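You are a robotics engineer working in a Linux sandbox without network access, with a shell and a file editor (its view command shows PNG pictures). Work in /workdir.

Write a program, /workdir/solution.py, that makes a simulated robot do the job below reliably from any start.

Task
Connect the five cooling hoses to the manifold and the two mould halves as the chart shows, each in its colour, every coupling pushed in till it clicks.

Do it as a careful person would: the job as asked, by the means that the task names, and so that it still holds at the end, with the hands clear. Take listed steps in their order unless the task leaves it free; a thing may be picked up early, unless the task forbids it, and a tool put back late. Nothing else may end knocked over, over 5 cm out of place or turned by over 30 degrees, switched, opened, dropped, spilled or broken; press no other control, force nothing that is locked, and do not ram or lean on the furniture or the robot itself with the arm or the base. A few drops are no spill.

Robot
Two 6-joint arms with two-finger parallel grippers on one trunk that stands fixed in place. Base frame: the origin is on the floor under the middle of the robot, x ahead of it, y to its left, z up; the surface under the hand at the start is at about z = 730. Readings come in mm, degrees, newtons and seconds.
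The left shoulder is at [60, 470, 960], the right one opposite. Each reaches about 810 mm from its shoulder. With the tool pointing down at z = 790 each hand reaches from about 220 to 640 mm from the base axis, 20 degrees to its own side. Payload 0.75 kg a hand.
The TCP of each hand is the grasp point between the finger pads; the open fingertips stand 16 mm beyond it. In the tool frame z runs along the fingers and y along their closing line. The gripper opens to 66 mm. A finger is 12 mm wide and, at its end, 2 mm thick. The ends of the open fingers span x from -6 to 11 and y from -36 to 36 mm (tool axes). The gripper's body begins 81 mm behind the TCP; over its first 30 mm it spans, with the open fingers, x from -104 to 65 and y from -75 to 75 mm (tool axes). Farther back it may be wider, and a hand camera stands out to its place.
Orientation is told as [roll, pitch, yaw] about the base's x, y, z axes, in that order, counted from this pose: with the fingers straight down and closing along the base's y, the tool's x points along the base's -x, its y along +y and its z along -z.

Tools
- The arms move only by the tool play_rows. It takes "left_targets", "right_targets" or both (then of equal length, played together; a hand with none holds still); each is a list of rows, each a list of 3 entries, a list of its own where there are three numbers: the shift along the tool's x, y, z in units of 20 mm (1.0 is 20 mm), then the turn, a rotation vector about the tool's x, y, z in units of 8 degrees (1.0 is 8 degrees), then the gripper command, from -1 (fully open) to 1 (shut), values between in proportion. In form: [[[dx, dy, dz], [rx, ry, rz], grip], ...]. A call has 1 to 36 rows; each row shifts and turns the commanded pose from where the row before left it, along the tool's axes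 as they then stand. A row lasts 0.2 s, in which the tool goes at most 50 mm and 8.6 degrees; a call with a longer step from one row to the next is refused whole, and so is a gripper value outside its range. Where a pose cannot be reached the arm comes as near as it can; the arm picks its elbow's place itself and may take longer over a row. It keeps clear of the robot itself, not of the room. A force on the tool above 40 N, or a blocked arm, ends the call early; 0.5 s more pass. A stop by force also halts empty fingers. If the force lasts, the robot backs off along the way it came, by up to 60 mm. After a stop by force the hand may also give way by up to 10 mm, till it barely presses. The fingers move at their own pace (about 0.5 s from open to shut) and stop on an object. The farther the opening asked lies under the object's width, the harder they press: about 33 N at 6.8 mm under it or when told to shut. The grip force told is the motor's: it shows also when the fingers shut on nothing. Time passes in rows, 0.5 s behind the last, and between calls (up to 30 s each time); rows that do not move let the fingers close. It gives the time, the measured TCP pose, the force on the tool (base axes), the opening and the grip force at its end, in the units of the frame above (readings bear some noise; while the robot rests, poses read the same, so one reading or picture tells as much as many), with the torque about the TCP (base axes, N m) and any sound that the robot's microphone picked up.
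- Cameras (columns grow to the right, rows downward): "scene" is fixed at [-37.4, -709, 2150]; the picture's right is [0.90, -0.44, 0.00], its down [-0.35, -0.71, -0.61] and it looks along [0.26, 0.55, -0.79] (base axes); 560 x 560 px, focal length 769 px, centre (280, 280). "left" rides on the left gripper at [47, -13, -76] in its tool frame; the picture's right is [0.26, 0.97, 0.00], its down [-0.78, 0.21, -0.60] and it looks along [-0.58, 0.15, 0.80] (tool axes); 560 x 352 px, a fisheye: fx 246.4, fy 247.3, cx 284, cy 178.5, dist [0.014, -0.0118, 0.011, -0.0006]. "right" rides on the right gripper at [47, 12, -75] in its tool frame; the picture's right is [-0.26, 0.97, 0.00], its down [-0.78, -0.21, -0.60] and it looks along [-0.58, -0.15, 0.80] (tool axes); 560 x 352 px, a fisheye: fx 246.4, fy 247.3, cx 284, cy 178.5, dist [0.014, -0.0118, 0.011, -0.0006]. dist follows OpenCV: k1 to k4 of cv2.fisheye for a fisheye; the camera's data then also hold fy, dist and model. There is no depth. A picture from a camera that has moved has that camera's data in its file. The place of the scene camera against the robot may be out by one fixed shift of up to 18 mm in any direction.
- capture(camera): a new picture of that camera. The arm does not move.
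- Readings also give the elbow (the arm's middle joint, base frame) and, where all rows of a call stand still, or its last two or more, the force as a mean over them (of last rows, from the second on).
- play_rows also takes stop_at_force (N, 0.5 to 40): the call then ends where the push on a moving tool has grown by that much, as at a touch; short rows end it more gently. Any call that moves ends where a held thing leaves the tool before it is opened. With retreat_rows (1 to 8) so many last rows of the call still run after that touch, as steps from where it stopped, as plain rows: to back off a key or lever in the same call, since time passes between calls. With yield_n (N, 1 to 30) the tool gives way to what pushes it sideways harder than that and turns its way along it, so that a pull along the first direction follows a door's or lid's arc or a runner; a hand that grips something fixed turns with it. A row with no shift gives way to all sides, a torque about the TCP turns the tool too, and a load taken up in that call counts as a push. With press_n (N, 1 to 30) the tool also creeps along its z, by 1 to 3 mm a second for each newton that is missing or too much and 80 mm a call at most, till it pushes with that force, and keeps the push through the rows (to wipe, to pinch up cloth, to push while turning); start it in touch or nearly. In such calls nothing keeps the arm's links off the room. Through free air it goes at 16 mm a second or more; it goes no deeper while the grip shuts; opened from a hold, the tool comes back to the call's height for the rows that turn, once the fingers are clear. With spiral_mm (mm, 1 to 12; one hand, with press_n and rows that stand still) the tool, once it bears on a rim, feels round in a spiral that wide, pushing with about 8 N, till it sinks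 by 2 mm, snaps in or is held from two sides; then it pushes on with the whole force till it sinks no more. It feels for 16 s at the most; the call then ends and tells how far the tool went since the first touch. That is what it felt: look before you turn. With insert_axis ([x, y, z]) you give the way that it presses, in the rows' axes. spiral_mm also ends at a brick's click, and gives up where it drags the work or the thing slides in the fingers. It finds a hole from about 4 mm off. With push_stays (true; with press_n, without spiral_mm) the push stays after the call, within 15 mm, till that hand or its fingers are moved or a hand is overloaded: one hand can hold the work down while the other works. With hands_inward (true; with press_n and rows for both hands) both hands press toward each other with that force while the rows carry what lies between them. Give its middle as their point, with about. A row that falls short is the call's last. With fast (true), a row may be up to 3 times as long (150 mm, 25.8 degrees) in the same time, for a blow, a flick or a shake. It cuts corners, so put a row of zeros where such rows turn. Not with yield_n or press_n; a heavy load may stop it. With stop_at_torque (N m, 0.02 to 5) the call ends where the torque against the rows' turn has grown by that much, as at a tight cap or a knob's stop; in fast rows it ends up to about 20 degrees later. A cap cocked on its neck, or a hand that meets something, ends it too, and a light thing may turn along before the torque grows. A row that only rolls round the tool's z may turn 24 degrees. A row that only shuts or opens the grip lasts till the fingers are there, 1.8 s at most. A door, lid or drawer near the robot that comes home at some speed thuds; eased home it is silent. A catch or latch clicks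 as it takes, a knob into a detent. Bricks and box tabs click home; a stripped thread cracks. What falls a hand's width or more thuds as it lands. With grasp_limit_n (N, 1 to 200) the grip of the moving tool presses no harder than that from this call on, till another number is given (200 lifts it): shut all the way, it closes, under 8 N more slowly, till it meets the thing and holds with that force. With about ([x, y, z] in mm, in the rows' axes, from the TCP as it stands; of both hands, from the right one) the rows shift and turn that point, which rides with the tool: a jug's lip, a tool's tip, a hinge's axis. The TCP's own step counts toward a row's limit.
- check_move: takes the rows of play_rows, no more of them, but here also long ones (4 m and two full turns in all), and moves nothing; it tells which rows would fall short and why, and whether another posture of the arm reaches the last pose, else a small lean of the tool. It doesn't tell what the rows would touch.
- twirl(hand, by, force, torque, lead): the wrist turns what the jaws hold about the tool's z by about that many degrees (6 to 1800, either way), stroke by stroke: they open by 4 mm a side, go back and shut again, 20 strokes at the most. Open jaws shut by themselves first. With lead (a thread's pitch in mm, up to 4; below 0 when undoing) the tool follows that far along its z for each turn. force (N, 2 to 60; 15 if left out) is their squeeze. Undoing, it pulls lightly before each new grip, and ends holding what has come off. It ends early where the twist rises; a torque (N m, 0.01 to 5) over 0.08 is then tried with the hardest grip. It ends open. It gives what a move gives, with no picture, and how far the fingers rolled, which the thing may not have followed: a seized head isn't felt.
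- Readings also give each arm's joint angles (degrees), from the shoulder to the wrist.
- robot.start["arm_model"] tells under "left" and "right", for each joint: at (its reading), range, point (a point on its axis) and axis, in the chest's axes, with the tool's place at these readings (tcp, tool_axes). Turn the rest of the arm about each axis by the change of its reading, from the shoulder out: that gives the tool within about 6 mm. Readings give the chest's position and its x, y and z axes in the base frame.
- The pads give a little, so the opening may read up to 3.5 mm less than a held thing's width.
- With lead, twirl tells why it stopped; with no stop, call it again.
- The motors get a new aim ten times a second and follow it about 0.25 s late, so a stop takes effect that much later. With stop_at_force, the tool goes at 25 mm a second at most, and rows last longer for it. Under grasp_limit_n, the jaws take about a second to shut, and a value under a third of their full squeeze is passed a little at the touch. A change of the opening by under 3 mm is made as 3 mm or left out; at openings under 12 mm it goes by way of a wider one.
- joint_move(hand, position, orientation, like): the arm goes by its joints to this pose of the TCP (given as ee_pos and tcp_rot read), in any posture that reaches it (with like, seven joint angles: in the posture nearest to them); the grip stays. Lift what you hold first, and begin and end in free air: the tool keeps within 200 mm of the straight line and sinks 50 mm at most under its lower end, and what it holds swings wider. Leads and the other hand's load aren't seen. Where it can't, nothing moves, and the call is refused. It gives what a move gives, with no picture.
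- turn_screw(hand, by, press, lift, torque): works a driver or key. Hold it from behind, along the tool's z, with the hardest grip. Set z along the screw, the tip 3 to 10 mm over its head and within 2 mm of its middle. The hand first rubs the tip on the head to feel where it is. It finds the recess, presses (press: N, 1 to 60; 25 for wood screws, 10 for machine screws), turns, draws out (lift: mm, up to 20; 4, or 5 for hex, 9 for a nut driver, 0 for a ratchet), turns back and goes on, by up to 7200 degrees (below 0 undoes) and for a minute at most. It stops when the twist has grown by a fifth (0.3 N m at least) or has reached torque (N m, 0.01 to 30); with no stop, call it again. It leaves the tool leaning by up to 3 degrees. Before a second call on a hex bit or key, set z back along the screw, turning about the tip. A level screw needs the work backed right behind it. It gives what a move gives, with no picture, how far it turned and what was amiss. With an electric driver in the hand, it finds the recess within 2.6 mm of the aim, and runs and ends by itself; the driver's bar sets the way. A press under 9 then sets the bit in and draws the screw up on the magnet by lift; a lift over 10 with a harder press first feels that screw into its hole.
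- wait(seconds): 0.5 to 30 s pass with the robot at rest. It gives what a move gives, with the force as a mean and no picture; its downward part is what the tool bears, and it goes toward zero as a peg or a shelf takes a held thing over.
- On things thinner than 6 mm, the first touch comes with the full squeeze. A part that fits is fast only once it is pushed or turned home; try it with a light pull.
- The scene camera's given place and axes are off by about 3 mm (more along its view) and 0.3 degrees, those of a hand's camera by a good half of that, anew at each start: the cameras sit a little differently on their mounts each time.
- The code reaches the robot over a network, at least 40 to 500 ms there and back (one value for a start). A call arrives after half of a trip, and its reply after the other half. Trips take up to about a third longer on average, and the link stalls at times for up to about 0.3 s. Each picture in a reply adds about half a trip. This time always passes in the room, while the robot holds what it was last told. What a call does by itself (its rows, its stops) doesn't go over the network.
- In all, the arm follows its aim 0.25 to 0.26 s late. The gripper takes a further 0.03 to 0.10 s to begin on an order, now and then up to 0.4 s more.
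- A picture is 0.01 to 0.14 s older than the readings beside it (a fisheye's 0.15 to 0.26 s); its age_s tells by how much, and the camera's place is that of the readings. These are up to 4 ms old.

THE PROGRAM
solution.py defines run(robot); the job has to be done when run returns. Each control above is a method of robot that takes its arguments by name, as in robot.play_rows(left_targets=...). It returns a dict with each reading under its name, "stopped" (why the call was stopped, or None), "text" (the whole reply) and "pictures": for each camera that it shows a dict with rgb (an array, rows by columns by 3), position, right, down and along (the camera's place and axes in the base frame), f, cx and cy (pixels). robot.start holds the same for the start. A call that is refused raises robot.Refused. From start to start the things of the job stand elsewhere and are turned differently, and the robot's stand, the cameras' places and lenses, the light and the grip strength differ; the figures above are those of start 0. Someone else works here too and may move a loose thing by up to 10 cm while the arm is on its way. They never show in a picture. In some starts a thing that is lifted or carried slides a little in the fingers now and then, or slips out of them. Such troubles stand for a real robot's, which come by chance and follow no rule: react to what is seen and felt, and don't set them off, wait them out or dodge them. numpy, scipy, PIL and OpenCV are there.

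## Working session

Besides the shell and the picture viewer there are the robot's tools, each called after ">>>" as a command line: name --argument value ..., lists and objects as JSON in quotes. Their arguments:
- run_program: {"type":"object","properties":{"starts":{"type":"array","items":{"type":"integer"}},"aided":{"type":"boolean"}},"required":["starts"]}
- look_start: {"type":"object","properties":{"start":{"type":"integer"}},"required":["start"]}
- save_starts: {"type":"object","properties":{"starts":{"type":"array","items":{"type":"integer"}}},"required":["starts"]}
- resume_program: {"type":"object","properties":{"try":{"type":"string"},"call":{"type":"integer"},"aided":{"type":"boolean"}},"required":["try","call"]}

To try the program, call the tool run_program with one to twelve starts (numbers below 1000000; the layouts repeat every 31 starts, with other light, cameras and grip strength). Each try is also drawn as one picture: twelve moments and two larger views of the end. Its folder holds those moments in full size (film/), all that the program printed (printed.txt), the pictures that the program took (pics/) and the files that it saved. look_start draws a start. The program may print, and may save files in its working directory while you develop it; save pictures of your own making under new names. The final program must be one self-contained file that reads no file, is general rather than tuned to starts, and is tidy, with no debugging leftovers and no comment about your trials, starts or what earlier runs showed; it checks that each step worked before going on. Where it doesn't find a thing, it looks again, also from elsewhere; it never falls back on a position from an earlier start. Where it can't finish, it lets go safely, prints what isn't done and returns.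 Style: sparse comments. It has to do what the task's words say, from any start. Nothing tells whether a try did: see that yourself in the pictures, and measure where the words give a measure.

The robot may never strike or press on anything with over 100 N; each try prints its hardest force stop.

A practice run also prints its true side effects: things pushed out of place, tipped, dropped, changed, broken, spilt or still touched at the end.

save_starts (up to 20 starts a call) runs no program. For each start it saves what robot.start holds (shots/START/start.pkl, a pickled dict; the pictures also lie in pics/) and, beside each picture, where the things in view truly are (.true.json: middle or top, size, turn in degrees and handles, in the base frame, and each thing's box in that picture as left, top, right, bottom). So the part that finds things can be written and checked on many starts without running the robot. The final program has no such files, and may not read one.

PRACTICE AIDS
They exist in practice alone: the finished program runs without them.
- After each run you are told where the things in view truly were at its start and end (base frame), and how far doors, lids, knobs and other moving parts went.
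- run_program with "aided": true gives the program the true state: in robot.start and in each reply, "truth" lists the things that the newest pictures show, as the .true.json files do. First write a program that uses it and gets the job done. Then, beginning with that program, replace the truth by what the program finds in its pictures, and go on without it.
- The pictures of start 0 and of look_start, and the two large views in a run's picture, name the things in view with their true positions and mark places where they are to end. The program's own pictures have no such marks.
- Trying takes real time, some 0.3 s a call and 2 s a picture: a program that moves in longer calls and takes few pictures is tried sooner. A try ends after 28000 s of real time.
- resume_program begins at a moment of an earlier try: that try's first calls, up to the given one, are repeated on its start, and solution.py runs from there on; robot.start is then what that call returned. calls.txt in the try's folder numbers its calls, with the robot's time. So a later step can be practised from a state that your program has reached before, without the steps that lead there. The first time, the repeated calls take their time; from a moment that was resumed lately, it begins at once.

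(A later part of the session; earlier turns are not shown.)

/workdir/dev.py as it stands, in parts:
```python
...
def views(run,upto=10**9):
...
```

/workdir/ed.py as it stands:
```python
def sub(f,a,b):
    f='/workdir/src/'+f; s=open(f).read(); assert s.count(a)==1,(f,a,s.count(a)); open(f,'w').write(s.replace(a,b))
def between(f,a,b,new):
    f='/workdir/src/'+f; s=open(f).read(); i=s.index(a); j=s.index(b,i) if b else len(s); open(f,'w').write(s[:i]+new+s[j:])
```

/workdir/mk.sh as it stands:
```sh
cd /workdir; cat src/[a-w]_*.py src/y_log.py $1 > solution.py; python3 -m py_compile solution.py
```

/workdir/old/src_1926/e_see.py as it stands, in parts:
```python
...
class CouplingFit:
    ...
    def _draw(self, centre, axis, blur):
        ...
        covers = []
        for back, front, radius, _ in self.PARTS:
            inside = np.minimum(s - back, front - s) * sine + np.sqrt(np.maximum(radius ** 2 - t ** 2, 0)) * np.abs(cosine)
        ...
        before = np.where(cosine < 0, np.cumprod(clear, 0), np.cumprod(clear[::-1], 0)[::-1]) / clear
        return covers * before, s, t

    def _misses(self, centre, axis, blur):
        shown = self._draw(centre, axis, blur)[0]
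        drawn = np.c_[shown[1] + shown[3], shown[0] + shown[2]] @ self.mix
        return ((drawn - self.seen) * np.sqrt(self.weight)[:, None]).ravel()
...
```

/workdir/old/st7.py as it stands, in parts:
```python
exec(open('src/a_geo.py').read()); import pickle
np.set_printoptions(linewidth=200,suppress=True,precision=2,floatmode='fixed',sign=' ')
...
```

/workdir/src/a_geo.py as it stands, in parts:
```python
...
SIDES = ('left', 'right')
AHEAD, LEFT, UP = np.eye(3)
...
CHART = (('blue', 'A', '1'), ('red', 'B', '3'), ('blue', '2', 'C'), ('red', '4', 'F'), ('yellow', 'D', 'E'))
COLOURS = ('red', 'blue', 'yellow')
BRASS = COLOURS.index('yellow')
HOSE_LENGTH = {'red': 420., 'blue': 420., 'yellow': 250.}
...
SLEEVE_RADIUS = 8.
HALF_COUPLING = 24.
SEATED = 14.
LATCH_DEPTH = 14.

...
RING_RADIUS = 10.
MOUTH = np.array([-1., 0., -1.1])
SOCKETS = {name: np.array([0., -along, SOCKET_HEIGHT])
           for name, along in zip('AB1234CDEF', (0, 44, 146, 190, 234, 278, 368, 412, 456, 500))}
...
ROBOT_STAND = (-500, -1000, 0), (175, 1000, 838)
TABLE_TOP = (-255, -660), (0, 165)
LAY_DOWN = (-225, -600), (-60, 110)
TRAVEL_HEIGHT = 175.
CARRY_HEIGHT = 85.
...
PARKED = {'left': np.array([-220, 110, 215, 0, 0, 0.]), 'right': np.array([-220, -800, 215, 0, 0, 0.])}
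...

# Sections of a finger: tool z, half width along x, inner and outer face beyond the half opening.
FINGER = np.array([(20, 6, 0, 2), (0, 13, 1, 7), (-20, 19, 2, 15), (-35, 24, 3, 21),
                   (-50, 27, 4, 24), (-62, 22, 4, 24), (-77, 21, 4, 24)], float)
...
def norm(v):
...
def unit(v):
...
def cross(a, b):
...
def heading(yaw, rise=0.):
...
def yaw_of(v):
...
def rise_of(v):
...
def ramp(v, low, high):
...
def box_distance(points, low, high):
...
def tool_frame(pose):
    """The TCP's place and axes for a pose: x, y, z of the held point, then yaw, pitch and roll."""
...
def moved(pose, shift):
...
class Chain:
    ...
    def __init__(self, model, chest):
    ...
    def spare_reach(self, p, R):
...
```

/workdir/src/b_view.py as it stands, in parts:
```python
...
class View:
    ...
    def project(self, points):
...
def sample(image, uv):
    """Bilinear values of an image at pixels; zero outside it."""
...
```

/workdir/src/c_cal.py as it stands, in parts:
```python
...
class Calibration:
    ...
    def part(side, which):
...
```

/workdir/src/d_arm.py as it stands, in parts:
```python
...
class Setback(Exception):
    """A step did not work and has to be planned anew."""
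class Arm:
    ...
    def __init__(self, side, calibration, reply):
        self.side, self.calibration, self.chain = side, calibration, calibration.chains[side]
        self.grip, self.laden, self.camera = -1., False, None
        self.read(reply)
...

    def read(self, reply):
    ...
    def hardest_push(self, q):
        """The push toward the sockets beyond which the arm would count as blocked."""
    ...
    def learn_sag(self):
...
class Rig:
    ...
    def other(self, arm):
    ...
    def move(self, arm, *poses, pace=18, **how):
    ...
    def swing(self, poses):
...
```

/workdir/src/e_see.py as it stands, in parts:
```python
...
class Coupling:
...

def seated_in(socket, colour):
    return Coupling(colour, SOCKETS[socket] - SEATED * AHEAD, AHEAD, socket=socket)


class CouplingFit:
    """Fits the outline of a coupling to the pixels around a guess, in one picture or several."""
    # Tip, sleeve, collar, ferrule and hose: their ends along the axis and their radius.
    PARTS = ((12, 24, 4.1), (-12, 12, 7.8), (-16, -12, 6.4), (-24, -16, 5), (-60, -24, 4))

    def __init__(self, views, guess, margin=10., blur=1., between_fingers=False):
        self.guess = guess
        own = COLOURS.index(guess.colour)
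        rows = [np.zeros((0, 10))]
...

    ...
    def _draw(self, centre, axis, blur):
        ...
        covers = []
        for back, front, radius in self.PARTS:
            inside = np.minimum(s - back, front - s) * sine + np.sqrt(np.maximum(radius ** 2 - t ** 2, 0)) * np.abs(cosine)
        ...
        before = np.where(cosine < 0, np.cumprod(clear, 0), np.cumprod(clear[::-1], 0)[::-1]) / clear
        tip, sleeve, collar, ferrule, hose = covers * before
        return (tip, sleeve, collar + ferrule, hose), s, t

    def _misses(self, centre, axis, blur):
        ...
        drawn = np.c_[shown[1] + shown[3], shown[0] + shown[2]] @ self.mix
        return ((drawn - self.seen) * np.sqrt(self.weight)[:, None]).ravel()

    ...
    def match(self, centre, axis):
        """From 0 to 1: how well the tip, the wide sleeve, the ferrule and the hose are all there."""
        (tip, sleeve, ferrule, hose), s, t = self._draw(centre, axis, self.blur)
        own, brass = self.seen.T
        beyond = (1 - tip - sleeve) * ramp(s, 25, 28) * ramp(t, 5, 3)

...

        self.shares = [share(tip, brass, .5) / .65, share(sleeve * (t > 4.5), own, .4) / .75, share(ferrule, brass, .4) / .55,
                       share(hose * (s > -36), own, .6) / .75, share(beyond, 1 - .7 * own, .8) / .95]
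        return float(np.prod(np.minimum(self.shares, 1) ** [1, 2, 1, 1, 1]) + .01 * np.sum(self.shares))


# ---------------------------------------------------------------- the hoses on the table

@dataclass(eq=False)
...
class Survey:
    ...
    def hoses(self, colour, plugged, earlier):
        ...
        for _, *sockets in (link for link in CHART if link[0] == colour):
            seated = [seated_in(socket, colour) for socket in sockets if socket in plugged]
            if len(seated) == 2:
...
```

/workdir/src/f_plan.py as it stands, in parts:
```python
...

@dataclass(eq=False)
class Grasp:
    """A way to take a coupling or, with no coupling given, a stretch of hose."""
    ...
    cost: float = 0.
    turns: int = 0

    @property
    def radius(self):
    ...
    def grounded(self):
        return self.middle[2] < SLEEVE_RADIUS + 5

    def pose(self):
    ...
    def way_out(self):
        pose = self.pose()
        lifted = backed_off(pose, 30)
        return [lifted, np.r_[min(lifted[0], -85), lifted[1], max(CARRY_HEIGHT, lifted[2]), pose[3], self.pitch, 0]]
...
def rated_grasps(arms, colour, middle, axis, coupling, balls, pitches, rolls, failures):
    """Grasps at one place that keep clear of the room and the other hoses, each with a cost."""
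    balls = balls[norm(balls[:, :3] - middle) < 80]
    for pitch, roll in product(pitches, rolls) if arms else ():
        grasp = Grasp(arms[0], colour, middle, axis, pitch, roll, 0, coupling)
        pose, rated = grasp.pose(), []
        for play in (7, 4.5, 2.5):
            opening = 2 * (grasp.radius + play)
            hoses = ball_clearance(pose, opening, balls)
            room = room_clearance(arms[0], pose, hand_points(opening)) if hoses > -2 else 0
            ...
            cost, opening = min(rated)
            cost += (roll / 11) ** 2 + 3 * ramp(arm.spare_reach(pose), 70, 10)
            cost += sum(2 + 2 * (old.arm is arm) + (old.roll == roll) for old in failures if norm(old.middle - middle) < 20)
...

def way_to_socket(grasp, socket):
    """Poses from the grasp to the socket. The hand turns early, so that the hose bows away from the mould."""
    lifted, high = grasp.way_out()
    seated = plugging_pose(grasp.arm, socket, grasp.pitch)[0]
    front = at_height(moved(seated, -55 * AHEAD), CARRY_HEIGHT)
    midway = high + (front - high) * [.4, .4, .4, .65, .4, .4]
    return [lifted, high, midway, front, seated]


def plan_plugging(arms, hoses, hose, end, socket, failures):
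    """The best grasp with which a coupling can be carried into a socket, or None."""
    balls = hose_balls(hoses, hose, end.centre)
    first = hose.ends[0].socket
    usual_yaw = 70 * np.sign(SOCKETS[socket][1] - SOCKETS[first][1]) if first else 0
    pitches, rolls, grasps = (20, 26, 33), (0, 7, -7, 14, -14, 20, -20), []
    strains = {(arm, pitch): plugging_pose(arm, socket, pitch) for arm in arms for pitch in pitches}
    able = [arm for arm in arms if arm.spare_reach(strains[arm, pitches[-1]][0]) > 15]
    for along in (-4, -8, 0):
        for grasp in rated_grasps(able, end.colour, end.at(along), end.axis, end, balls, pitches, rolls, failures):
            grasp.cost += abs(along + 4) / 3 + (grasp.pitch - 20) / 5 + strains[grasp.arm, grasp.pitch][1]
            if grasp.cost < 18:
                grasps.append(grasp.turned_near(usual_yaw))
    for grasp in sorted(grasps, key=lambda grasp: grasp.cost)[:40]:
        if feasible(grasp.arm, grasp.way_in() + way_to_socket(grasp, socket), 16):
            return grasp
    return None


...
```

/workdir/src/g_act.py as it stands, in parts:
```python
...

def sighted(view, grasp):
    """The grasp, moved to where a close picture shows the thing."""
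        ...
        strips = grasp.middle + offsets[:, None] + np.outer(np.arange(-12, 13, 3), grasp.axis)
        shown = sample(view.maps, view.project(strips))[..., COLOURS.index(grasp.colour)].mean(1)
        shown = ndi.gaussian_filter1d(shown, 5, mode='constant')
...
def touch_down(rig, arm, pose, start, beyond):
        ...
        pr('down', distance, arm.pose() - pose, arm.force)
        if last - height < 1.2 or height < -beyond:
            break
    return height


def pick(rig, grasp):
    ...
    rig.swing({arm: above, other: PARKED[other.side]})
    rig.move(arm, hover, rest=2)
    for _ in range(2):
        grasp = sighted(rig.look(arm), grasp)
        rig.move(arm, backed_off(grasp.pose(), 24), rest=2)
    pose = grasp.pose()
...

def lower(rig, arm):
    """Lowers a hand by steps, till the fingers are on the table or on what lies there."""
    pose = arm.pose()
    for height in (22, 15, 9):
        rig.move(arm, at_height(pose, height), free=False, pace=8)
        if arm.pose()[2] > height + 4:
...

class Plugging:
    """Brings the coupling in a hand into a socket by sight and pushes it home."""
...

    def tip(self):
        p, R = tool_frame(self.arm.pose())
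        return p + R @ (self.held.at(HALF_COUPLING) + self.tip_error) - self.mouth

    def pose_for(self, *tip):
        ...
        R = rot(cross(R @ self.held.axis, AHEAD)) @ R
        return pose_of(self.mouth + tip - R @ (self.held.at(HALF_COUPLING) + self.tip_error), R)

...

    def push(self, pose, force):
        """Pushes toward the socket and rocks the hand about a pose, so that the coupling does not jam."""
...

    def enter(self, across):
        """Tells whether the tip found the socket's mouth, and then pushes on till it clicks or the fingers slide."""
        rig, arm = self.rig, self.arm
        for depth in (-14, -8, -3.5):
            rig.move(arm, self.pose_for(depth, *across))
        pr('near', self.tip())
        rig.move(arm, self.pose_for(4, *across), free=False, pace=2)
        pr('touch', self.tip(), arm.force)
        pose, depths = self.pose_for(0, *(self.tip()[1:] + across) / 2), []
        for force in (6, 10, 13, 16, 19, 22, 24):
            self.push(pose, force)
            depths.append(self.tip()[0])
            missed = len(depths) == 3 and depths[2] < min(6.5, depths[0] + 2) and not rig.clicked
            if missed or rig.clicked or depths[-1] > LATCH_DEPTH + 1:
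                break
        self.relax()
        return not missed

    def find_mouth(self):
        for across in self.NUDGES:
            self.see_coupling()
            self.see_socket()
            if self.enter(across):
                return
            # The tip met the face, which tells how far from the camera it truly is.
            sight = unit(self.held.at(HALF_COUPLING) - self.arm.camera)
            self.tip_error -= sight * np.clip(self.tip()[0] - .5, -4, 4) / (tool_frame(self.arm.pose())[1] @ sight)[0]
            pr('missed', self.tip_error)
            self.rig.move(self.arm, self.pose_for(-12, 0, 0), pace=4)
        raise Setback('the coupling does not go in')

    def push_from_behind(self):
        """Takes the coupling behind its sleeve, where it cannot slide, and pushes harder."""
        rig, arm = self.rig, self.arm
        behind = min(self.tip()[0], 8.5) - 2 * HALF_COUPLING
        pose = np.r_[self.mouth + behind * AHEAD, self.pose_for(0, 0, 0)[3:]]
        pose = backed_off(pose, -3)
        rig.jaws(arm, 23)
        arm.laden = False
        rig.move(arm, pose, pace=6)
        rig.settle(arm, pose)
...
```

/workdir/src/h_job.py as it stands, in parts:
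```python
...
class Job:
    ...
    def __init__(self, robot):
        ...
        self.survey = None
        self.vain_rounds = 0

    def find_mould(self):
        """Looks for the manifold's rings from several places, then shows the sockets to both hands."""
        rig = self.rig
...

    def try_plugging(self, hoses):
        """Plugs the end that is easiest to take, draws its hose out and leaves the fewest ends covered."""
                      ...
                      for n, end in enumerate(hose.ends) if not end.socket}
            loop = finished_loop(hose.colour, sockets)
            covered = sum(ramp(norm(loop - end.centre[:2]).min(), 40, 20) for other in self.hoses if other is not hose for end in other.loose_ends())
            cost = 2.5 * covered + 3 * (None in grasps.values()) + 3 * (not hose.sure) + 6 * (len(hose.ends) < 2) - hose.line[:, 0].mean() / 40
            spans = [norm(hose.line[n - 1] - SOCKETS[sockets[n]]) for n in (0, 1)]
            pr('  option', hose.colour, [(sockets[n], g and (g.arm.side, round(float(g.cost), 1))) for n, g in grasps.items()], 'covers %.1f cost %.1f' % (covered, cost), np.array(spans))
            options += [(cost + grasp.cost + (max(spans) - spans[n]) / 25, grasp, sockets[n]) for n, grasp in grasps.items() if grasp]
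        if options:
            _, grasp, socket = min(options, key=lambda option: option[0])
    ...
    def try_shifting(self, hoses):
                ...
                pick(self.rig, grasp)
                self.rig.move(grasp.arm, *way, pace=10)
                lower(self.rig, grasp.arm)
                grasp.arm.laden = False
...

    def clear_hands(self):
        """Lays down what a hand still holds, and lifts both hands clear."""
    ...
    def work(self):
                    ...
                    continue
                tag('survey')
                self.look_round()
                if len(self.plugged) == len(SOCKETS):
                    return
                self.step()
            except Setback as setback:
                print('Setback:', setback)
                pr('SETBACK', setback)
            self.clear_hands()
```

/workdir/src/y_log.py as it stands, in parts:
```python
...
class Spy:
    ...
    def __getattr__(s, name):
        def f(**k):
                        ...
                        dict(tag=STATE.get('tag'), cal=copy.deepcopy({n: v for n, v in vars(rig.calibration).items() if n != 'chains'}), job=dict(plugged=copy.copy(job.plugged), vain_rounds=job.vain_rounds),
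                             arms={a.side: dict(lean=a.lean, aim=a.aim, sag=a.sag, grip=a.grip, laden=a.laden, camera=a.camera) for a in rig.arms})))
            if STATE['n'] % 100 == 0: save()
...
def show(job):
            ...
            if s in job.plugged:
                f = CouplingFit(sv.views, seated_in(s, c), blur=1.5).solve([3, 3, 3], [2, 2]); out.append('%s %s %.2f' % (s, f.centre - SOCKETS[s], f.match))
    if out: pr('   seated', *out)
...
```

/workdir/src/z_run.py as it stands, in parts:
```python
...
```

View /workdir/v/a.png

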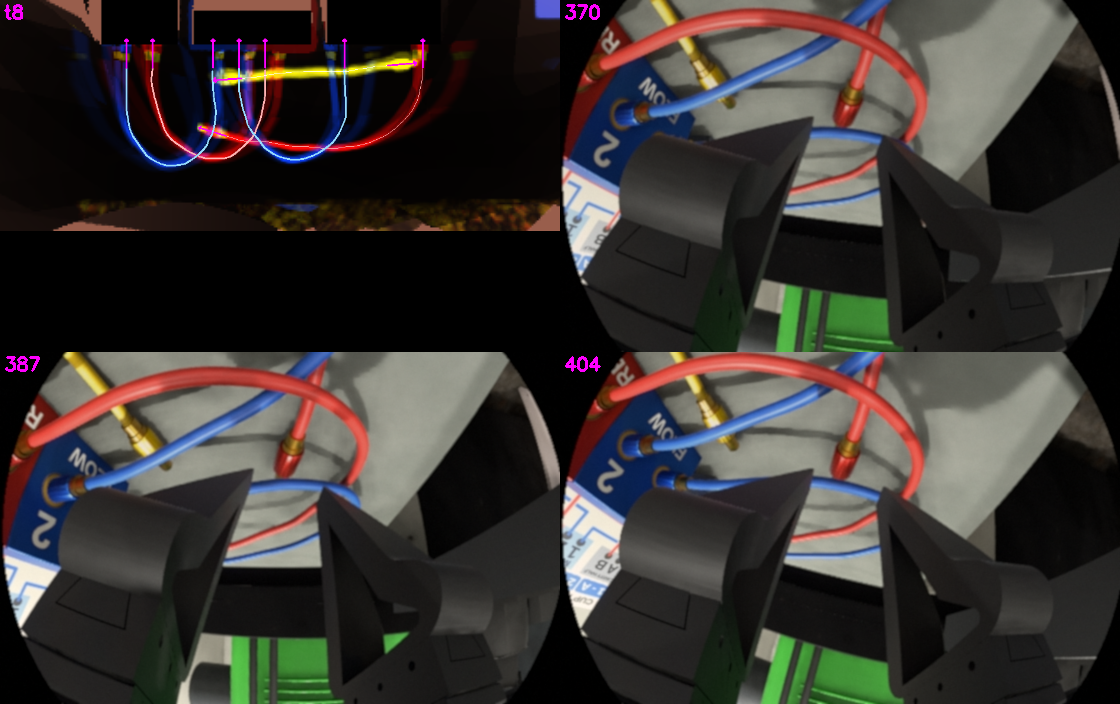

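```bash
cd /workdir && cat > /tmp/e2.py <<'EOF'
from ed import *
# ---- seat fit
sub('a_geo.py', "SEATED = 14.\n", "SEATED = 12.\n")
between('e_see.py', "    # Tip, sleeve, collar", "    def __init__(self, views, guess", '''    # Tip, sleeve, collar, ferrule and hose: their ends along the axis, their radius and whether they are brass.
    PARTS = ((12, 24, 4.1, 1), (-12, 12, 7.8, 0), (-16, -12, 6.4, 1), (-24, -16, 5, 1), (-60, -24, 4, 0))

''')
sub('e_see.py', "        self.guess = guess\n", "        self.guess, self.parts = guess, self.PARTS\n")
sub('e_see.py', "for back, front, radius in self.PARTS:", "for back, front, radius, _ in self.parts:")
between('e_see.py', "        tip, sleeve, collar, ferrule, hose = covers * before", "        return ((drawn - self.seen)", '''        return covers * before, s, t

    def _misses(self, centre, axis, blur):
        drawn = self._draw(centre, axis, blur)[0].T @ self.mix[[part[3] for part in self.parts]]
''')
sub('e_see.py', "        (tip, sleeve, ferrule, hose), s, t = self._draw(centre, axis, self.blur)\n",
 "        (*_, tip, sleeve, collar, ferrule, hose), s, t = self._draw(centre, axis, self.blur)\n")
sub('e_see.py', "share(ferrule, brass, .4) / .55", "share(collar + ferrule, brass, .4) / .55")
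sub('e_see.py', """# ---------------------------------------------------------------- the hoses on the table
""", '''def gap_at(view, socket, colour):
    """How far a coupling's sleeve stands off the ring of its socket, or None where no coupling is seen there."""
    fit = CouplingFit([view], seated_in(socket, colour), blur=.6)
    gaps, costs, matches = np.arange(-1.5, 9, 1.5), [], []
    for gap in gaps:
        fit.parts = ((12 + gap, 12.5 + gap, RING_RADIUS, 1), (12, 12 + max(gap, 0), 4.1, 1), *fit.PARTS[1:])
        seen = fit.solve([5, 4, 1], [3, 1])
        costs.append(np.sum(fit._misses(seen.centre, seen.axis, fit.blur) ** 2))
        matches.append(seen.match)
    weights = np.exp((min(costs) - np.array(costs)) / 5)
    pr('gap', socket, np.array(costs), np.array(matches), seen.centre - SOCKETS[socket])
    return weights @ gaps / weights.sum() if max(matches) > .25 else None


# ---------------------------------------------------------------- the hoses on the table
''')
EOF
python3 /tmp/e2.py && cat > t12.py <<'EOF'
exec(open('t5.py').read().split("if __name__")[0])
L=rawlog(sys.argv[1]); col={s:c for c,*ss in CHART for s in ss}
caps=[i for i,e in enumerate(L) if e[0]=='capture'][-8:]
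V=[view_at(L,i) for i in caps]
for s in sys.argv[2]:
    for v in sorted(V,key=lambda v:norm(v.p-SOCKETS[s]))[:2]:
        if sample(v.free.astype(np.float32),v.project(SOCKETS[s]-np.outer([0,12,36],AHEAD))).min()>.5:
            t=time.time(); print('   ->',gap_at(v,s,col[s]),'%.1fs'%(time.time()-t))
EOF
python3 t12.py 019_start7 AB1234CDEF; python3 t12.py 019_start1 AB1234CDEF
```

```text
gap A [ 49.   54.5  73.3  97.1 122.  134.1 124.6] [0.7 0.7 0.7 0.4 0.3 0.2 0.1] [-13.8  -0.6  -0. ]
   -> -1.111150344998196 0.1s
gap B [ 40.1  23.4  25.6  46.7  77.6 107.8 118.3] [0.7 0.7 0.7 0.7 0.7 0.6 0.4] [-14.4  -1.1  -0. ]
   -> 0.5508815155323746 0.1s
gap 1 [22.2 22.8 22.7 22.6 22.8 23.  23.1] [0.4 0.4 0.4 0.4 0.4 0.4 0.4] [-14.7  -0.9  -0. ]
   -> 2.8600378379959968 0.1s
gap 2 [37.5 33.  31.1 33.7 33.6 34.3 36.1] [0.7 0.7 0.7 0.7 0.7 0.7 0.7] [-17.4  -1.6  -0. ]
   -> 2.8424094402747397 0.1s
gap C [59.3 61.4 69.3 82.8 92.3 91.4 85.6] [0.7 0.7 0.7 0.5 0.3 0.3 0.3] [-13.2  -2.2  -0.7]
   -> -0.6740967101949935 0.1s
gap D [111.8 106.5 105.4 110.2 121.2 165.2 155.7] [0.7 0.7 0.7 0.8 0.8 0.5 0.5] [-10.7  -1.5   0.4]
   -> 0.966012845803605 0.2s
gap E [131.1 122.6 121.7 129.  144.2 207.5 193.3] [0.6 0.6 0.6 0.7 0.7 0.4 0.4] [-10.6  -1.3   0.6]
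   -> 0.8959633612431571 0.2s
gap F [44.9 29.1 31.8 54.3 77.7 87.  87.1] [0.7 0.7 0.7 0.6 0.7 0.5 0.5] [-12.8  -1.1  -0. ]
   -> 0.5118384150496794 0.1s
gap F [55.5 36.  33.5 50.6 74.6 86.4 90.4] [0.7 0.7 0.7 0.7 0.8 0.7 0.6] [-12.7  -0.7  -0.1]
   -> 0.9527283454216431 0.1s
gap A [ 54.8  62.5  81.9 105.7 127.6 138.5 125.6] [0.7 0.7 0.7 0.4 0.3 0.2 0.1] [-13.4   0.6  -0.2]
   -> -1.2223289525856693 0.3s
gap B [ 27.3  23.3  37.6  63.7  93.3 109.6 103.5] [0.7 0.7 0.7 0.5 0.4 0.3 0.2] [-13.6   0.    0.4]
   -> -0.3858693666425219 0.2s
gap 1 [27.6 27.9 28.  27.8 28.2 28.6 28.6] [0.2 0.2 0.2 0.2 0.2 0.2 0.2] [-13.6   0.5  -0.2]
   -> None 0.2s
gap 2 [33.7 33.8 33.8 33.7 33.7 33.7 33.7] [0.3 0.3 0.3 0.3 0.3 0.3 0.3] [-13.4   1.    0.1]
   -> 3.0196631251537287 0.2s
gap C [49.5 54.4 68.7 84.8 88.1 82.4 72.7] [0.7 0.7 0.7 0.5 0.3 0.2 0.2] [-11.9   0.3  -0.3]
   -> -0.9802858831131979 0.2s
gap D [ 89.   79.9  76.5  80.   90.8 144.2 132.8] [0.7 0.7 0.8 0.9 0.9 0.5 0.5] [-10.3   1.1   0.7]
   -> 1.4614190944649468 0.3s
gap E [122.5 117.9 120.4 130.7 146.8 210.9 193.4] [0.6 0.6 0.6 0.7 0.7 0.4 0.4] [-9.6  0.6  0.6]
   -> 0.2656421112272029 0.4s
gap F [41.2 25.5 28.7 49.3 71.3 79.8 81.1] [0.7 0.7 0.7 0.6 0.7 0.6 0.5] [-12.2  -0.9   0.1]
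   -> 0.4738735013774392 0.2s
gap F [31.4 22.4 31.5 54.8 77.  84.8 83.4] [0.7 0.7 0.7 0.6 0.6 0.5 0.4] [-12.4  -0.3   0.2]
   -> -0.00033119078302300194 0.2s
```

```bash
cd /workdir && cat > /tmp/e3.py <<'EOF'
from ed import *
between('e_see.py', "def gap_at(", "# ---------------------------------------------------------------- the hoses on the table", '''class SeatedFit(CouplingFit):
    """The same for a coupling in a socket, whose ring stands in place of the tip."""
    PARTS = ((12, 12.5, RING_RADIUS, 1), *CouplingFit.PARTS[1:])
    POWERS = (0, 1, 1, 1, 0)


''')
sub('e_see.py', "(-60, -24, 4, 0))\n", "(-60, -24, 4, 0))\n    POWERS = (1, 2, 1, 1, 1)\n")
sub('e_see.py', "** [1, 2, 1, 1, 1])", "** self.POWERS)")
sub('e_see.py', "        self.guess, self.parts = guess, self.PARTS\n", "        self.guess = guess\n")
sub('e_see.py', "radius, _ in self.parts:", "radius, _ in self.PARTS:")
sub('e_see.py', "for part in self.parts]", "for part in self.PARTS]")
sub('e_see.py', "(*_, tip, sleeve,", "(tip, sleeve,")
sub('a_geo.py', "COLOURS = ('red', 'blue', 'yellow')\n", "COLOUR_AT = {socket: colour for colour, *sockets in CHART for socket in sockets}\nCOLOURS = ('red', 'blue', 'yellow')\n")
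sub('e_see.py', """def seated_in(socket, colour):
    return Coupling(colour, SOCKETS""", """def seated_in(socket):
    return Coupling(COLOUR_AT[socket], SOCKETS""")
sub('e_see.py', "seated_in(socket, colour) for", "seated_in(socket) for")
sub('y_log.py', "CouplingFit(sv.views, seated_in(s, c), blur=1.5)", "SeatedFit(sv.views, seated_in(s), blur=1.5)")
sub('a_geo.py', "\n# Sections of a finger", """CHECK_STOPS = (('left', 'AB12', (-5, -85, 135, 0, 0, 0)), ('left', '1234', (-5, -200, 135, 0, 0, 0)),
               ('right', 'CDEF', (-5, -445, 135, 0, 0, 0)))

# Sections of a finger""")

# ---- planning
sub('f_plan.py', '''@dataclass(eq=False)
class Grasp:''', '''def headroom(pose, coupling, balls):
    """How far the balls over a coupling keep from the space that it sweeps when the hand backs off."""
    p, R = tool_frame(pose)
    balls = balls[balls[:, 2] > coupling.centre[2] + 6]
    ends = np.sort((coupling.at([-HALF_COUPLING, HALF_COUPLING]) - p) @ R[:, 0])
    return np.min(box_distance((balls[:, :3] - p) @ R[:, :2], (ends[0], -7), (ends[1], 7)) - balls[:, 3], initial=30)


@dataclass(eq=False)
class Grasp:''')
sub('f_plan.py', "        return self.middle[2] < SLEEVE_RADIUS + 5\n", "        return self.middle[2] < SLEEVE_RADIUS + 5 and self.middle[0] > TABLE_EDGE\n")
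sub('a_geo.py', "TABLE_TOP = ", "TABLE_EDGE = -263.\nTABLE_TOP = ")
sub('f_plan.py', "lifted = backed_off(pose, 30)", "lifted = backed_off(pose, 55)")
sub('f_plan.py', """        pose, rated = grasp.pose(), []
        for play in (7, 4.5, 2.5):
""", """        pose, rated = grasp.pose(), []
        above = headroom(pose, coupling, balls) if coupling else np.inf
        for play in (7, 4.5, 2.5) if above > 1 else ():
""")
sub('f_plan.py', "cost += (roll / 11) ** 2 + 3", "cost += (roll / 11) ** 2 + 4 * ramp(above, 9, 1) + 3")
sub('f_plan.py', "balls = balls[norm(balls[:, :3] - middle) < 80]", "balls = balls[norm(balls[:, :3] - middle) < 90]")
between('f_plan.py', "def way_to_socket", "def plan_plugging", '''def way_to_socket(grasp, socket):
    """Poses from the grasp to the socket. The hand turns early, so that the hose bows away from the mould."""
    way = grasp.way_out()
    seated = plugging_pose(grasp.arm, socket, grasp.pitch)[0]
    front = at_height(moved(seated, -55 * AHEAD), CARRY_HEIGHT)
    if grasp.draw is not None:
        way.append(np.r_[grasp.draw, way[-1][2:]])
    return way + [way[-1] + (front - way[-1]) * [.4, .4, .4, .65, .4, .4], front, seated]


def draw_from_edge(hose, end, socket):
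    """Where to draw an end first, if the other one would else be swept over the table's edge."""
    far = hose.line[-1 if end is hose.ends[0] else 0]
    if hose.sockets() or far[0] > TABLE_EDGE + 45:
        return None
    taut = max(norm(far - SOCKETS[socket]) + 20, HOSE_LENGTH[hose.colour] + 30) + 30
    aside = np.sign(end.centre[1] - far[1]) * np.sqrt(taut ** 2 - (far[0] + 100) ** 2)
    return np.array([-100, np.clip(far[1] + aside, TABLE_TOP[0][1], TABLE_TOP[1][1])])


''')
sub('f_plan.py', "    turns: int = 0\n", "    turns: int = 0\n    draw: np.ndarray = None\n")
sub('f_plan.py', """    for grasp in sorted(grasps, key=lambda grasp: grasp.cost)[:40]:
        if feasible(grasp.arm, grasp.way_in() + way_to_socket(grasp, socket), 16):
            return grasp
""", """    for grasp in sorted(grasps, key=lambda grasp: grasp.cost)[:40]:
        if feasible(grasp.arm, grasp.way_in() + way_to_socket(grasp, socket), 16):
            drawing = replace(grasp, draw=draw_from_edge(hose, end, socket))
            return drawing if feasible(grasp.arm, way_to_socket(drawing, socket), 16) else grasp
""")

# ---- acting
between('g_act.py', "def sighted(view, grasp):", "    else:\n        offsets", '''def sighted(views, grasp):
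    """The grasp, moved to where close pictures show the thing."""
    if grasp.coupling:
        guess = grasp.coupling
        if grasp.grounded and abs(rise_of(guess.axis)) < 8:
            guess = replace(guess, centre=np.r_[guess.centre[:2], SLEEVE_RADIUS], axis=heading(yaw_of(guess.axis)))
        seen = CouplingFit(views, guess).solve([5, 5, 2 * len(views)], [8, 3 * len(views)])
        pr('hover', seen.centre, seen.centre - grasp.coupling.centre, '%.0f %.0f m %.2f' % (yaw_of(seen.axis), rise_of(seen.axis), seen.match), truth_near(seen.centre))
        if seen.match > .25 and seen.is_near(grasp.coupling, 14, 20):
            return grasp.moved_to(seen)
''')
sub('g_act.py', "sample(view.maps, view.project(strips))", "sample(views[-1].maps, views[-1].project(strips))")
sub('g_act.py', """        if last - height < 1.2 or height < -beyond:
            break
    return height
""", """        if height < -beyond:
            break
        if last - height < 1.2:
            rig.move(arm, arm.pose(), free=False)
            break
    return height
""")
sub('g_act.py', """    rig.move(arm, hover, rest=2)
    for _ in range(2):
        grasp = sighted(rig.look(arm), grasp)
""", """    side_views = []
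    if grasp.coupling and not (grasp.grounded and abs(rise_of(grasp.axis)) < 8):
        across = unit(cross(UP, grasp.axis))
        rig.move(arm, moved(hover, 20 * UP - 40 * np.copysign(1, across[0]) * across), rest=2)
        side_views.append(rig.look(arm))
    rig.move(arm, hover, rest=2)
    for _ in range(2):
        grasp = sighted([*side_views, rig.look(arm)], grasp)
""")
sub('g_act.py', '''def lower(rig, arm):''', '''def carry(rig, arm, way):
    """Follows the poses with a hose in the hand. Goes back along them if it is caught."""
    for n, pose in enumerate(way):
        with suppress(Setback):
            rig.move(arm, pose, pace=12, free=False)
        pr('carry', n, arm.pose()[:3] - pose[:3], arm.force, arm.opening)
        if norm(arm.pose()[:3] - pose[:3]) > 17:
            rig.move(arm, *way[max(n - 1, 0)::-1], pace=12, free=False)
            lower(rig, arm)
            rig.jaws(arm, 25)
            arm.laden = False
            raise Setback('the hose is caught')
        arm.learn_sag()


def lower(rig, arm):''')
sub('g_act.py', """    for height in (22, 15, 9):
""", """    for height in (30, 22, 15, 9):
""")
between('g_act.py', "class Plugging:", "    def tip(self):", '''def push(rig, arm, pose, force):
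    """Pushes toward the socket and rocks the hand about a pose, so that the coupling does not jam."""
    pose = np.r_[arm.pose()[0] + 1, pose[1:]]
    rocking = [moved(pose, step * (.6 + force / 11) + n / 4 * AHEAD) for n, step in enumerate((UP, -UP, 0, LEFT, -LEFT, 0, 0))]
    with suppress(Setback):
        rig.move(arm, *rocking, free=False, force=min(force, arm.hardest_push(arm.q)) * AHEAD)


def relax(rig, arm):
    for _ in range(3):
        with suppress(Setback):
            return rig.move(arm, arm.pose(), free=False)


def push_from_behind(rig, arm, pose):
    """Takes a coupling behind its sleeve, where it cannot slide, and pushes till it clicks."""
    pose = backed_off(pose, -3)
    rig.move(arm, pose, pace=6)
    rig.settle(arm, pose)
    rig.jaws(arm, 0)
    pr('ferrule', arm.opening, arm.pose() - pose)
    if arm.opening < 4:
        raise Setback('the coupling is not in its socket')
    for force in (10, 16, 20, 23, 26, 28, 30):
        if not rig.clicked and arm.pose()[0] < pose[0] + 16:
            push(rig, arm, pose, force)
            pr('push', force, arm.pose()[:3] - pose[:3], arm.force)
    relax(rig, arm)


def reseat(rig, coupling):
    """Pushes a coupling home that stands out of its socket."""
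    options = [(*plugging_pose(arm, coupling.socket, 20), arm) for arm in rig.arms]
    pose, _, arm = min(options, key=lambda option: option[1] + 100 * (option[2].spare_reach(option[0]) < 10))
    pose[0] = coupling.centre[0] - HALF_COUPLING - 1
    arm.grip, rig.clicked = 1 - 23 / 33, False
    rig.swing({arm: at_height(backed_off(pose, 55), TRAVEL_HEIGHT), rig.other(arm): PARKED[rig.other(arm).side]})
    rig.move(arm, backed_off(pose, 55), rest=2)
    seen = SeatedFit([rig.look(arm)], coupling, blur=.6).solve([2, 4, .5], [3, 1])
    pose[1] = seen.centre[1] if seen.match > .3 else pose[1]
    pr('reseat', coupling.socket, seen.centre - SOCKETS[coupling.socket], seen.match)
    rig.move(arm, backed_off(pose, 20))
    push_from_behind(rig, arm, pose)


class Plugging:
    """Brings the coupling in a hand into a socket by sight and pushes it home."""
    NUDGES = ((0, 0), (0, 0), (0, -2.6), (0, 2.6), (2.6, 0), (-2.6, 0), (0, 0))
    LOOKOUTS = ((-24, 0, 0), (-28, 0, -5), (-20, 2, 3), (-32, -3, 2), (-18, 0, -6))

    def __init__(self, rig, grasp, socket):
        self.rig, self.arm, self.socket = rig, grasp.arm, socket
        self.mouth = SOCKETS[socket] + MOUTH
        self.way = way_to_socket(grasp, socket)
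        p, R = tool_frame(grasp.pose() if grasp.grounded else np.r_[self.arm.pose()[:3], grasp.pose()[3:]])
        centre = (grasp.coupling.centre - p) @ R * [1, 0, 1]
        self.held = self.taken = replace(grasp.coupling, centre=centre, axis=grasp.coupling.axis @ R)
        self.farther = self.arm.farther

    def held_tip(self):
        """The tip in the tool frame. One finger hides part of the coupling, which so seems to lie toward the other."""
        tip = self.held.at(HALF_COUPLING)
        return tip + self.farther * unit(tip - self.arm.camera) + .06 * self.arm.camera * LEFT

''')
sub('g_act.py', "p + R @ (self.held.at(HALF_COUPLING) + self.tip_error) - self.mouth", "p + R @ self.held_tip() - self.mouth")
sub('g_act.py', "R @ (self.held.at(HALF_COUPLING) + self.tip_error), R)", "R @ self.held_tip(), R)")
between('g_act.py', "    def push(self, pose, force):", None, '''    def enter(self, across):
        """Tells whether the tip found the socket's mouth, and then pushes on till it clicks or the fingers slide."""
        rig, arm = self.rig, self.arm
        for depth in (-14, -8, -3.5):
            rig.move(arm, self.pose_for(depth, *across))
        pr('near', self.tip())
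        rig.move(arm, self.pose_for(2, *across), free=False, pace=2)
        pr('touch', self.tip(), arm.force)
        pose, depths = self.pose_for(0, *across + .3 * (self.tip()[1:] - across)), []
        for force in (6, 10, 14, 17, 20, 23):
            push(rig, arm, pose, force)
            depths.append(self.tip()[0])
            pr('push', force, self.tip(), arm.force)
            gain = depths[-1] - depths[0]
            missed = not rig.clicked and (force == 10 and depths[-1] < 2.5 and gain < 1 or force == 14 and depths[-1] < 6.5 and gain < 2)
            if missed or rig.clicked or depths[-1] > LATCH_DEPTH + 1:
                break
        relax(rig, arm)
        return not missed

    def find_mouth(self):
        for across in self.NUDGES:
            self.see_coupling()
            self.see_socket()
            if self.enter(np.array(across)):
                self.arm.farther += .5 * np.clip(self.farther - self.arm.farther, -3, 3)
                return
            # The tip met the face, which tells how far from the camera it truly is.
            self.farther -= 1.15 * np.clip(self.tip()[0] - .5, -4, 4)
            pr('missed', self.farther)
            self.rig.move(self.arm, self.pose_for(-12, 0, 0), pace=4)
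        raise Setback('the coupling does not go in')

    def comes_out(self):
        """Pulls at a coupling that was not heard to click."""
        pose = self.arm.pose()
        for force in (6, 12, 17):
            self.rig.move(self.arm, moved(pose, -2 * AHEAD), free=False, force=-force * AHEAD)
            pr('pull', self.arm.pose() - pose, self.arm.force)
            if self.arm.pose()[0] < pose[0] - 6:
                return True
        relax(self.rig, self.arm)
        return False

    def run(self):
        rig, arm = self.rig, self.arm
        carry(rig, arm, self.way[:-1])
        rig.clicked = False
        try:
            self.find_mouth()
            if not rig.clicked:
                behind = min(self.tip()[0], 8.5) - 2 * HALF_COUPLING
                rig.jaws(arm, 23)
                push_from_behind(rig, arm, np.r_[self.mouth + behind * AHEAD, self.pose_for(0, 0, 0)[3:]])
        except Setback:
            if not rig.clicked:
                raise
        if not rig.clicked and self.comes_out():
            raise Setback('the coupling does not latch')
        rig.plugged.add(self.socket)
        arm.laden = False
''')
sub('d_arm.py', "self.grip, self.laden, self.camera = -1., False, None", "self.grip, self.laden = -1., False\n        self.camera, self.farther = None, 0.")

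# ---- job
sub('h_job.py', """                self.rig.move(grasp.arm, *way, pace=10)
""", """                carry(self.rig, grasp.arm, way[:-1])
""")
between('h_job.py', "            loop = finished_loop", "        if options:", '''            loop = finished_loop(hose.colour, sockets)
            covered = sum(ramp(norm(loop - end.centre[:2]).min(), 40, 20) for other in self.hoses if other is not hose for end in other.loose_ends())
            cost = 2.5 * covered + 3 * (not hose.sure) + 6 * (len(hose.ends) < 2) + HOSE_LENGTH[hose.colour] / 22 - hose.line[:, 0].mean() / 40
            sequels = {n: 0 if hose.sockets() else self.sequel_cost(hose, n, sockets[n], grasps.get(1 - n)) for n in grasps}
            pr('  option', hose.colour, [(sockets[n], g and (g.arm.side, round(float(g.cost), 1)), round(float(sequels[n]), 1)) for n, g in grasps.items()], 'covers %.1f cost %.1f' % (covered, cost))
            options += [(cost + grasp.cost + sequels[n], grasp, sockets[n]) for n, grasp in grasps.items() if grasp]
''')
sub('h_job.py', '''    def try_plugging(self, hoses):''', '''    def sequel_cost(self, hose, which, socket, other_grasp):
        """How badly a hose will lie once one end is plugged: pushed into a bow, or with its other end under a loop."""
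        line = hose.line if which else hose.line[::-1]
        spare = HOSE_LENGTH[hose.colour] - 25 - norm(line[0] - SOCKETS[socket])
        drawn = int(np.clip(-spare / Survey.STRIDE, 0, len(line) - 5))
        if drawn < 2:
            return 5 * ramp(spare, 40, 200) + 4 * (other_grasp is None)
        axis = unit(line[drawn] - line[drawn + 2])
        end = line[drawn] + np.outer([0, 20, 40], axis)
        loops = hose_balls([other for other in self.hoses if other.sockets()])
        return 4 * ramp(np.min(norm(loops[:, None, :2] - end[:, :2]), initial=99), 30, 12)

    def try_plugging(self, hoses):''')
sub('h_job.py', '''    def clear_hands(self):''', '''    def check_seats(self):
        """Looks at the plugged couplings from close by and pushes those home that stand out. Tells whether all was well."""
        rig, proud, seen = self.rig, {}, set()
        for side, sockets, pose in CHECK_STOPS:
            arm = rig.arms[SIDES.index(side)]
            if not self.plugged & set(sockets):
                continue
            arm.grip = -1.
            rig.swing({arm: at_height(np.array(pose), TRAVEL_HEIGHT), rig.other(arm): PARKED[rig.other(arm).side]})
            rig.move(arm, np.array(pose, float), rest=2)
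            view = rig.look(arm)
            fits = [SeatedFit([view], seated_in(socket), blur=.6).solve([5, 4, .5], [3, 1]) for socket in sockets if socket in self.plugged]
            pr('seats', *['%s %s %.2f' % (f.socket, f.centre - SOCKETS[f.socket], f.match) for f in fits])
            fits = [fit for fit in fits if fit.match > .3]
            usual = np.median([fit.centre[0] for fit in fits] + [-SEATED])
            seen |= {fit.socket for fit in fits}
            proud.update({fit.socket: moved_by(fit, -SEATED - usual) for fit in fits if fit.centre[0] < usual - 1.6})
        for socket in sorted(self.plugged - seen):
            proud[socket] = seated_in(socket)
        suspects = [coupling for socket, coupling in proud.items() if socket not in self.pushed_in_vain]
        for coupling in suspects:
            pr('RESEAT', coupling.socket, coupling.centre, tag('reseat'))
            self.plugged.remove(coupling.socket)
            reseat(rig, coupling)
            self.plugged.add(coupling.socket)
            if not rig.clicked:
                self.pushed_in_vain.add(coupling.socket)
            self.clear_hands()
        return not suspects

    def clear_hands(self):''')
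sub('h_job.py', "moved_by(fit, -SEATED - usual)", "replace(fit, centre=fit.centre - (SEATED + usual) * AHEAD)")
sub('h_job.py', "        self.vain_rounds = 0\n\n    def find_mould", "        self.vain_rounds = 0\n        self.pushed_in_vain = set()\n\n    def find_mould")
between('h_job.py', "                tag('survey')", "            except Setback as setback:", '''                if len(self.plugged) == len(SOCKETS):
                    self.done = self.check_seats()
                else:
                    if self.vain_rounds % 4 == 3:
                        self.check_seats()
                    tag('survey')
                    self.look_round()
                    self.step()
''')
sub('h_job.py', """            self.clear_hands()
""" + "", """            self.clear_hands()
""") if False else None
s=open('src/h_job.py').read()
s=s.rstrip()+"\n            if self.done:\n                return\n"
s=s.replace("        self.pushed_in_vain = set()\n","        self.pushed_in_vain = set()\n        self.done = False\n")
open('src/h_job.py','w').write(s)
sub('y_log.py', "camera=a.camera)", "camera=a.camera, farther=a.farther)")
EOF
python3 /tmp/e3.py && sh mk.sh src/z_run.py && cat src/h_job.py | sed -n 95,190p
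```

```text
            if plan:
                grasp, way = plan
                pr('SHIFT', hose.colour, which, grasp.arm.side, grasp.coupling is not None, grasp.pose(), grasp.opening, 'by', way[1], 'to', way[-1], tag('shift'))
                self.failures.append(grasp)
                pick(self.rig, grasp)
                carry(self.rig, grasp.arm, way[:-1])
                lower(self.rig, grasp.arm)
                grasp.arm.laden = False
                return True
        return False

    def step(self):
        """Finishes a hose that is begun and frees those caught behind the sockets' face, before it begins another."""
        self.vain_rounds += 1
        unfinished = [hose for hose in self.hoses if len(hose.sockets()) < 2]
        begun = [hose for hose in unfinished if hose.sockets()]
        urgent = begun + [hose for hose in unfinished if hose.line[:, 0].max() > 5] if self.vain_rounds % 5 else []
        return self.try_plugging(begun) or self.try_shifting(urgent) or self.try_plugging(unfinished) or self.try_shifting(unfinished)

    def check_seats(self):
        """Looks at the plugged couplings from close by and pushes those home that stand out. Tells whether all was well."""
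        rig, proud, seen = self.rig, {}, set()
        for side, sockets, pose in CHECK_STOPS:
            arm = rig.arms[SIDES.index(side)]
            if not self.plugged & set(sockets):
                continue
            arm.grip = -1.
            rig.swing({arm: at_height(np.array(pose), TRAVEL_HEIGHT), rig.other(arm): PARKED[rig.other(arm).side]})
            rig.move(arm, np.array(pose, float), rest=2)
            view = rig.look(arm)
            fits = [SeatedFit([view], seated_in(socket), blur=.6).solve([5, 4, .5], [3, 1]) for socket in sockets if socket in self.plugged]
            pr('seats', *['%s %s %.2f' % (f.socket, f.centre - SOCKETS[f.socket], f.match) for f in fits])
            fits = [fit for fit in fits if fit.match > .3]
            usual = np.median([fit.centre[0] for fit in fits] + [-SEATED])
            seen |= {fit.socket for fit in fits}
            proud.update({fit.socket: replace(fit, centre=fit.centre - (SEATED + usual) * AHEAD) for fit in fits if fit.centre[0] < usual - 1.6})
        for socket in sorted(self.plugged - seen):
            proud[socket] = seated_in(socket)
        suspects = [coupling for socket, coupling in proud.items() if socket not in self.pushed_in_vain]
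        for coupling in suspects:
            pr('RESEAT', coupling.socket, coupling.centre, tag('reseat'))
            self.plugged.remove(coupling.socket)
            reseat(rig, coupling)
            self.plugged.add(coupling.socket)
            if not rig.clicked:
                self.pushed_in_vain.add(coupling.socket)
            self.clear_hands()
        return not suspects

    def clear_hands(self):
        """Lays down what a hand still holds, and lifts both hands clear."""
        for arm in self.rig.arms:
            if arm.laden:
                with suppress(Setback):
                    pose = arm.pose()
                    back = np.r_[min(pose[0], -110), pose[1:4], 20, 0]
                    self.rig.move(arm, moved(pose, (back[0] - pose[0]) / 3 * AHEAD), back, at_height(back, 30), pace=8, free=False)
                    lower(self.rig, arm)
            for _ in range(3):
                if arm.laden or arm.pose()[2] < TRAVEL_HEIGHT - 25:
                    with suppress(Setback):
                        let_go(self.rig, arm)

    def work(self):
        for _ in range(self.ROUNDS):
            try:
                if not self.rig.calibration.found:
                    self.find_mould()
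                    continue
                if len(self.plugged) == len(SOCKETS):
                    self.done = self.check_seats()
                else:
                    if self.vain_rounds % 4 == 3:
                        self.check_seats()
                    tag('survey')
                    self.look_round()
                    self.step()
            except Setback as setback:
                print('Setback:', setback)
                pr('SETBACK', setback)
            self.clear_hands()
            if self.done:
                return
```

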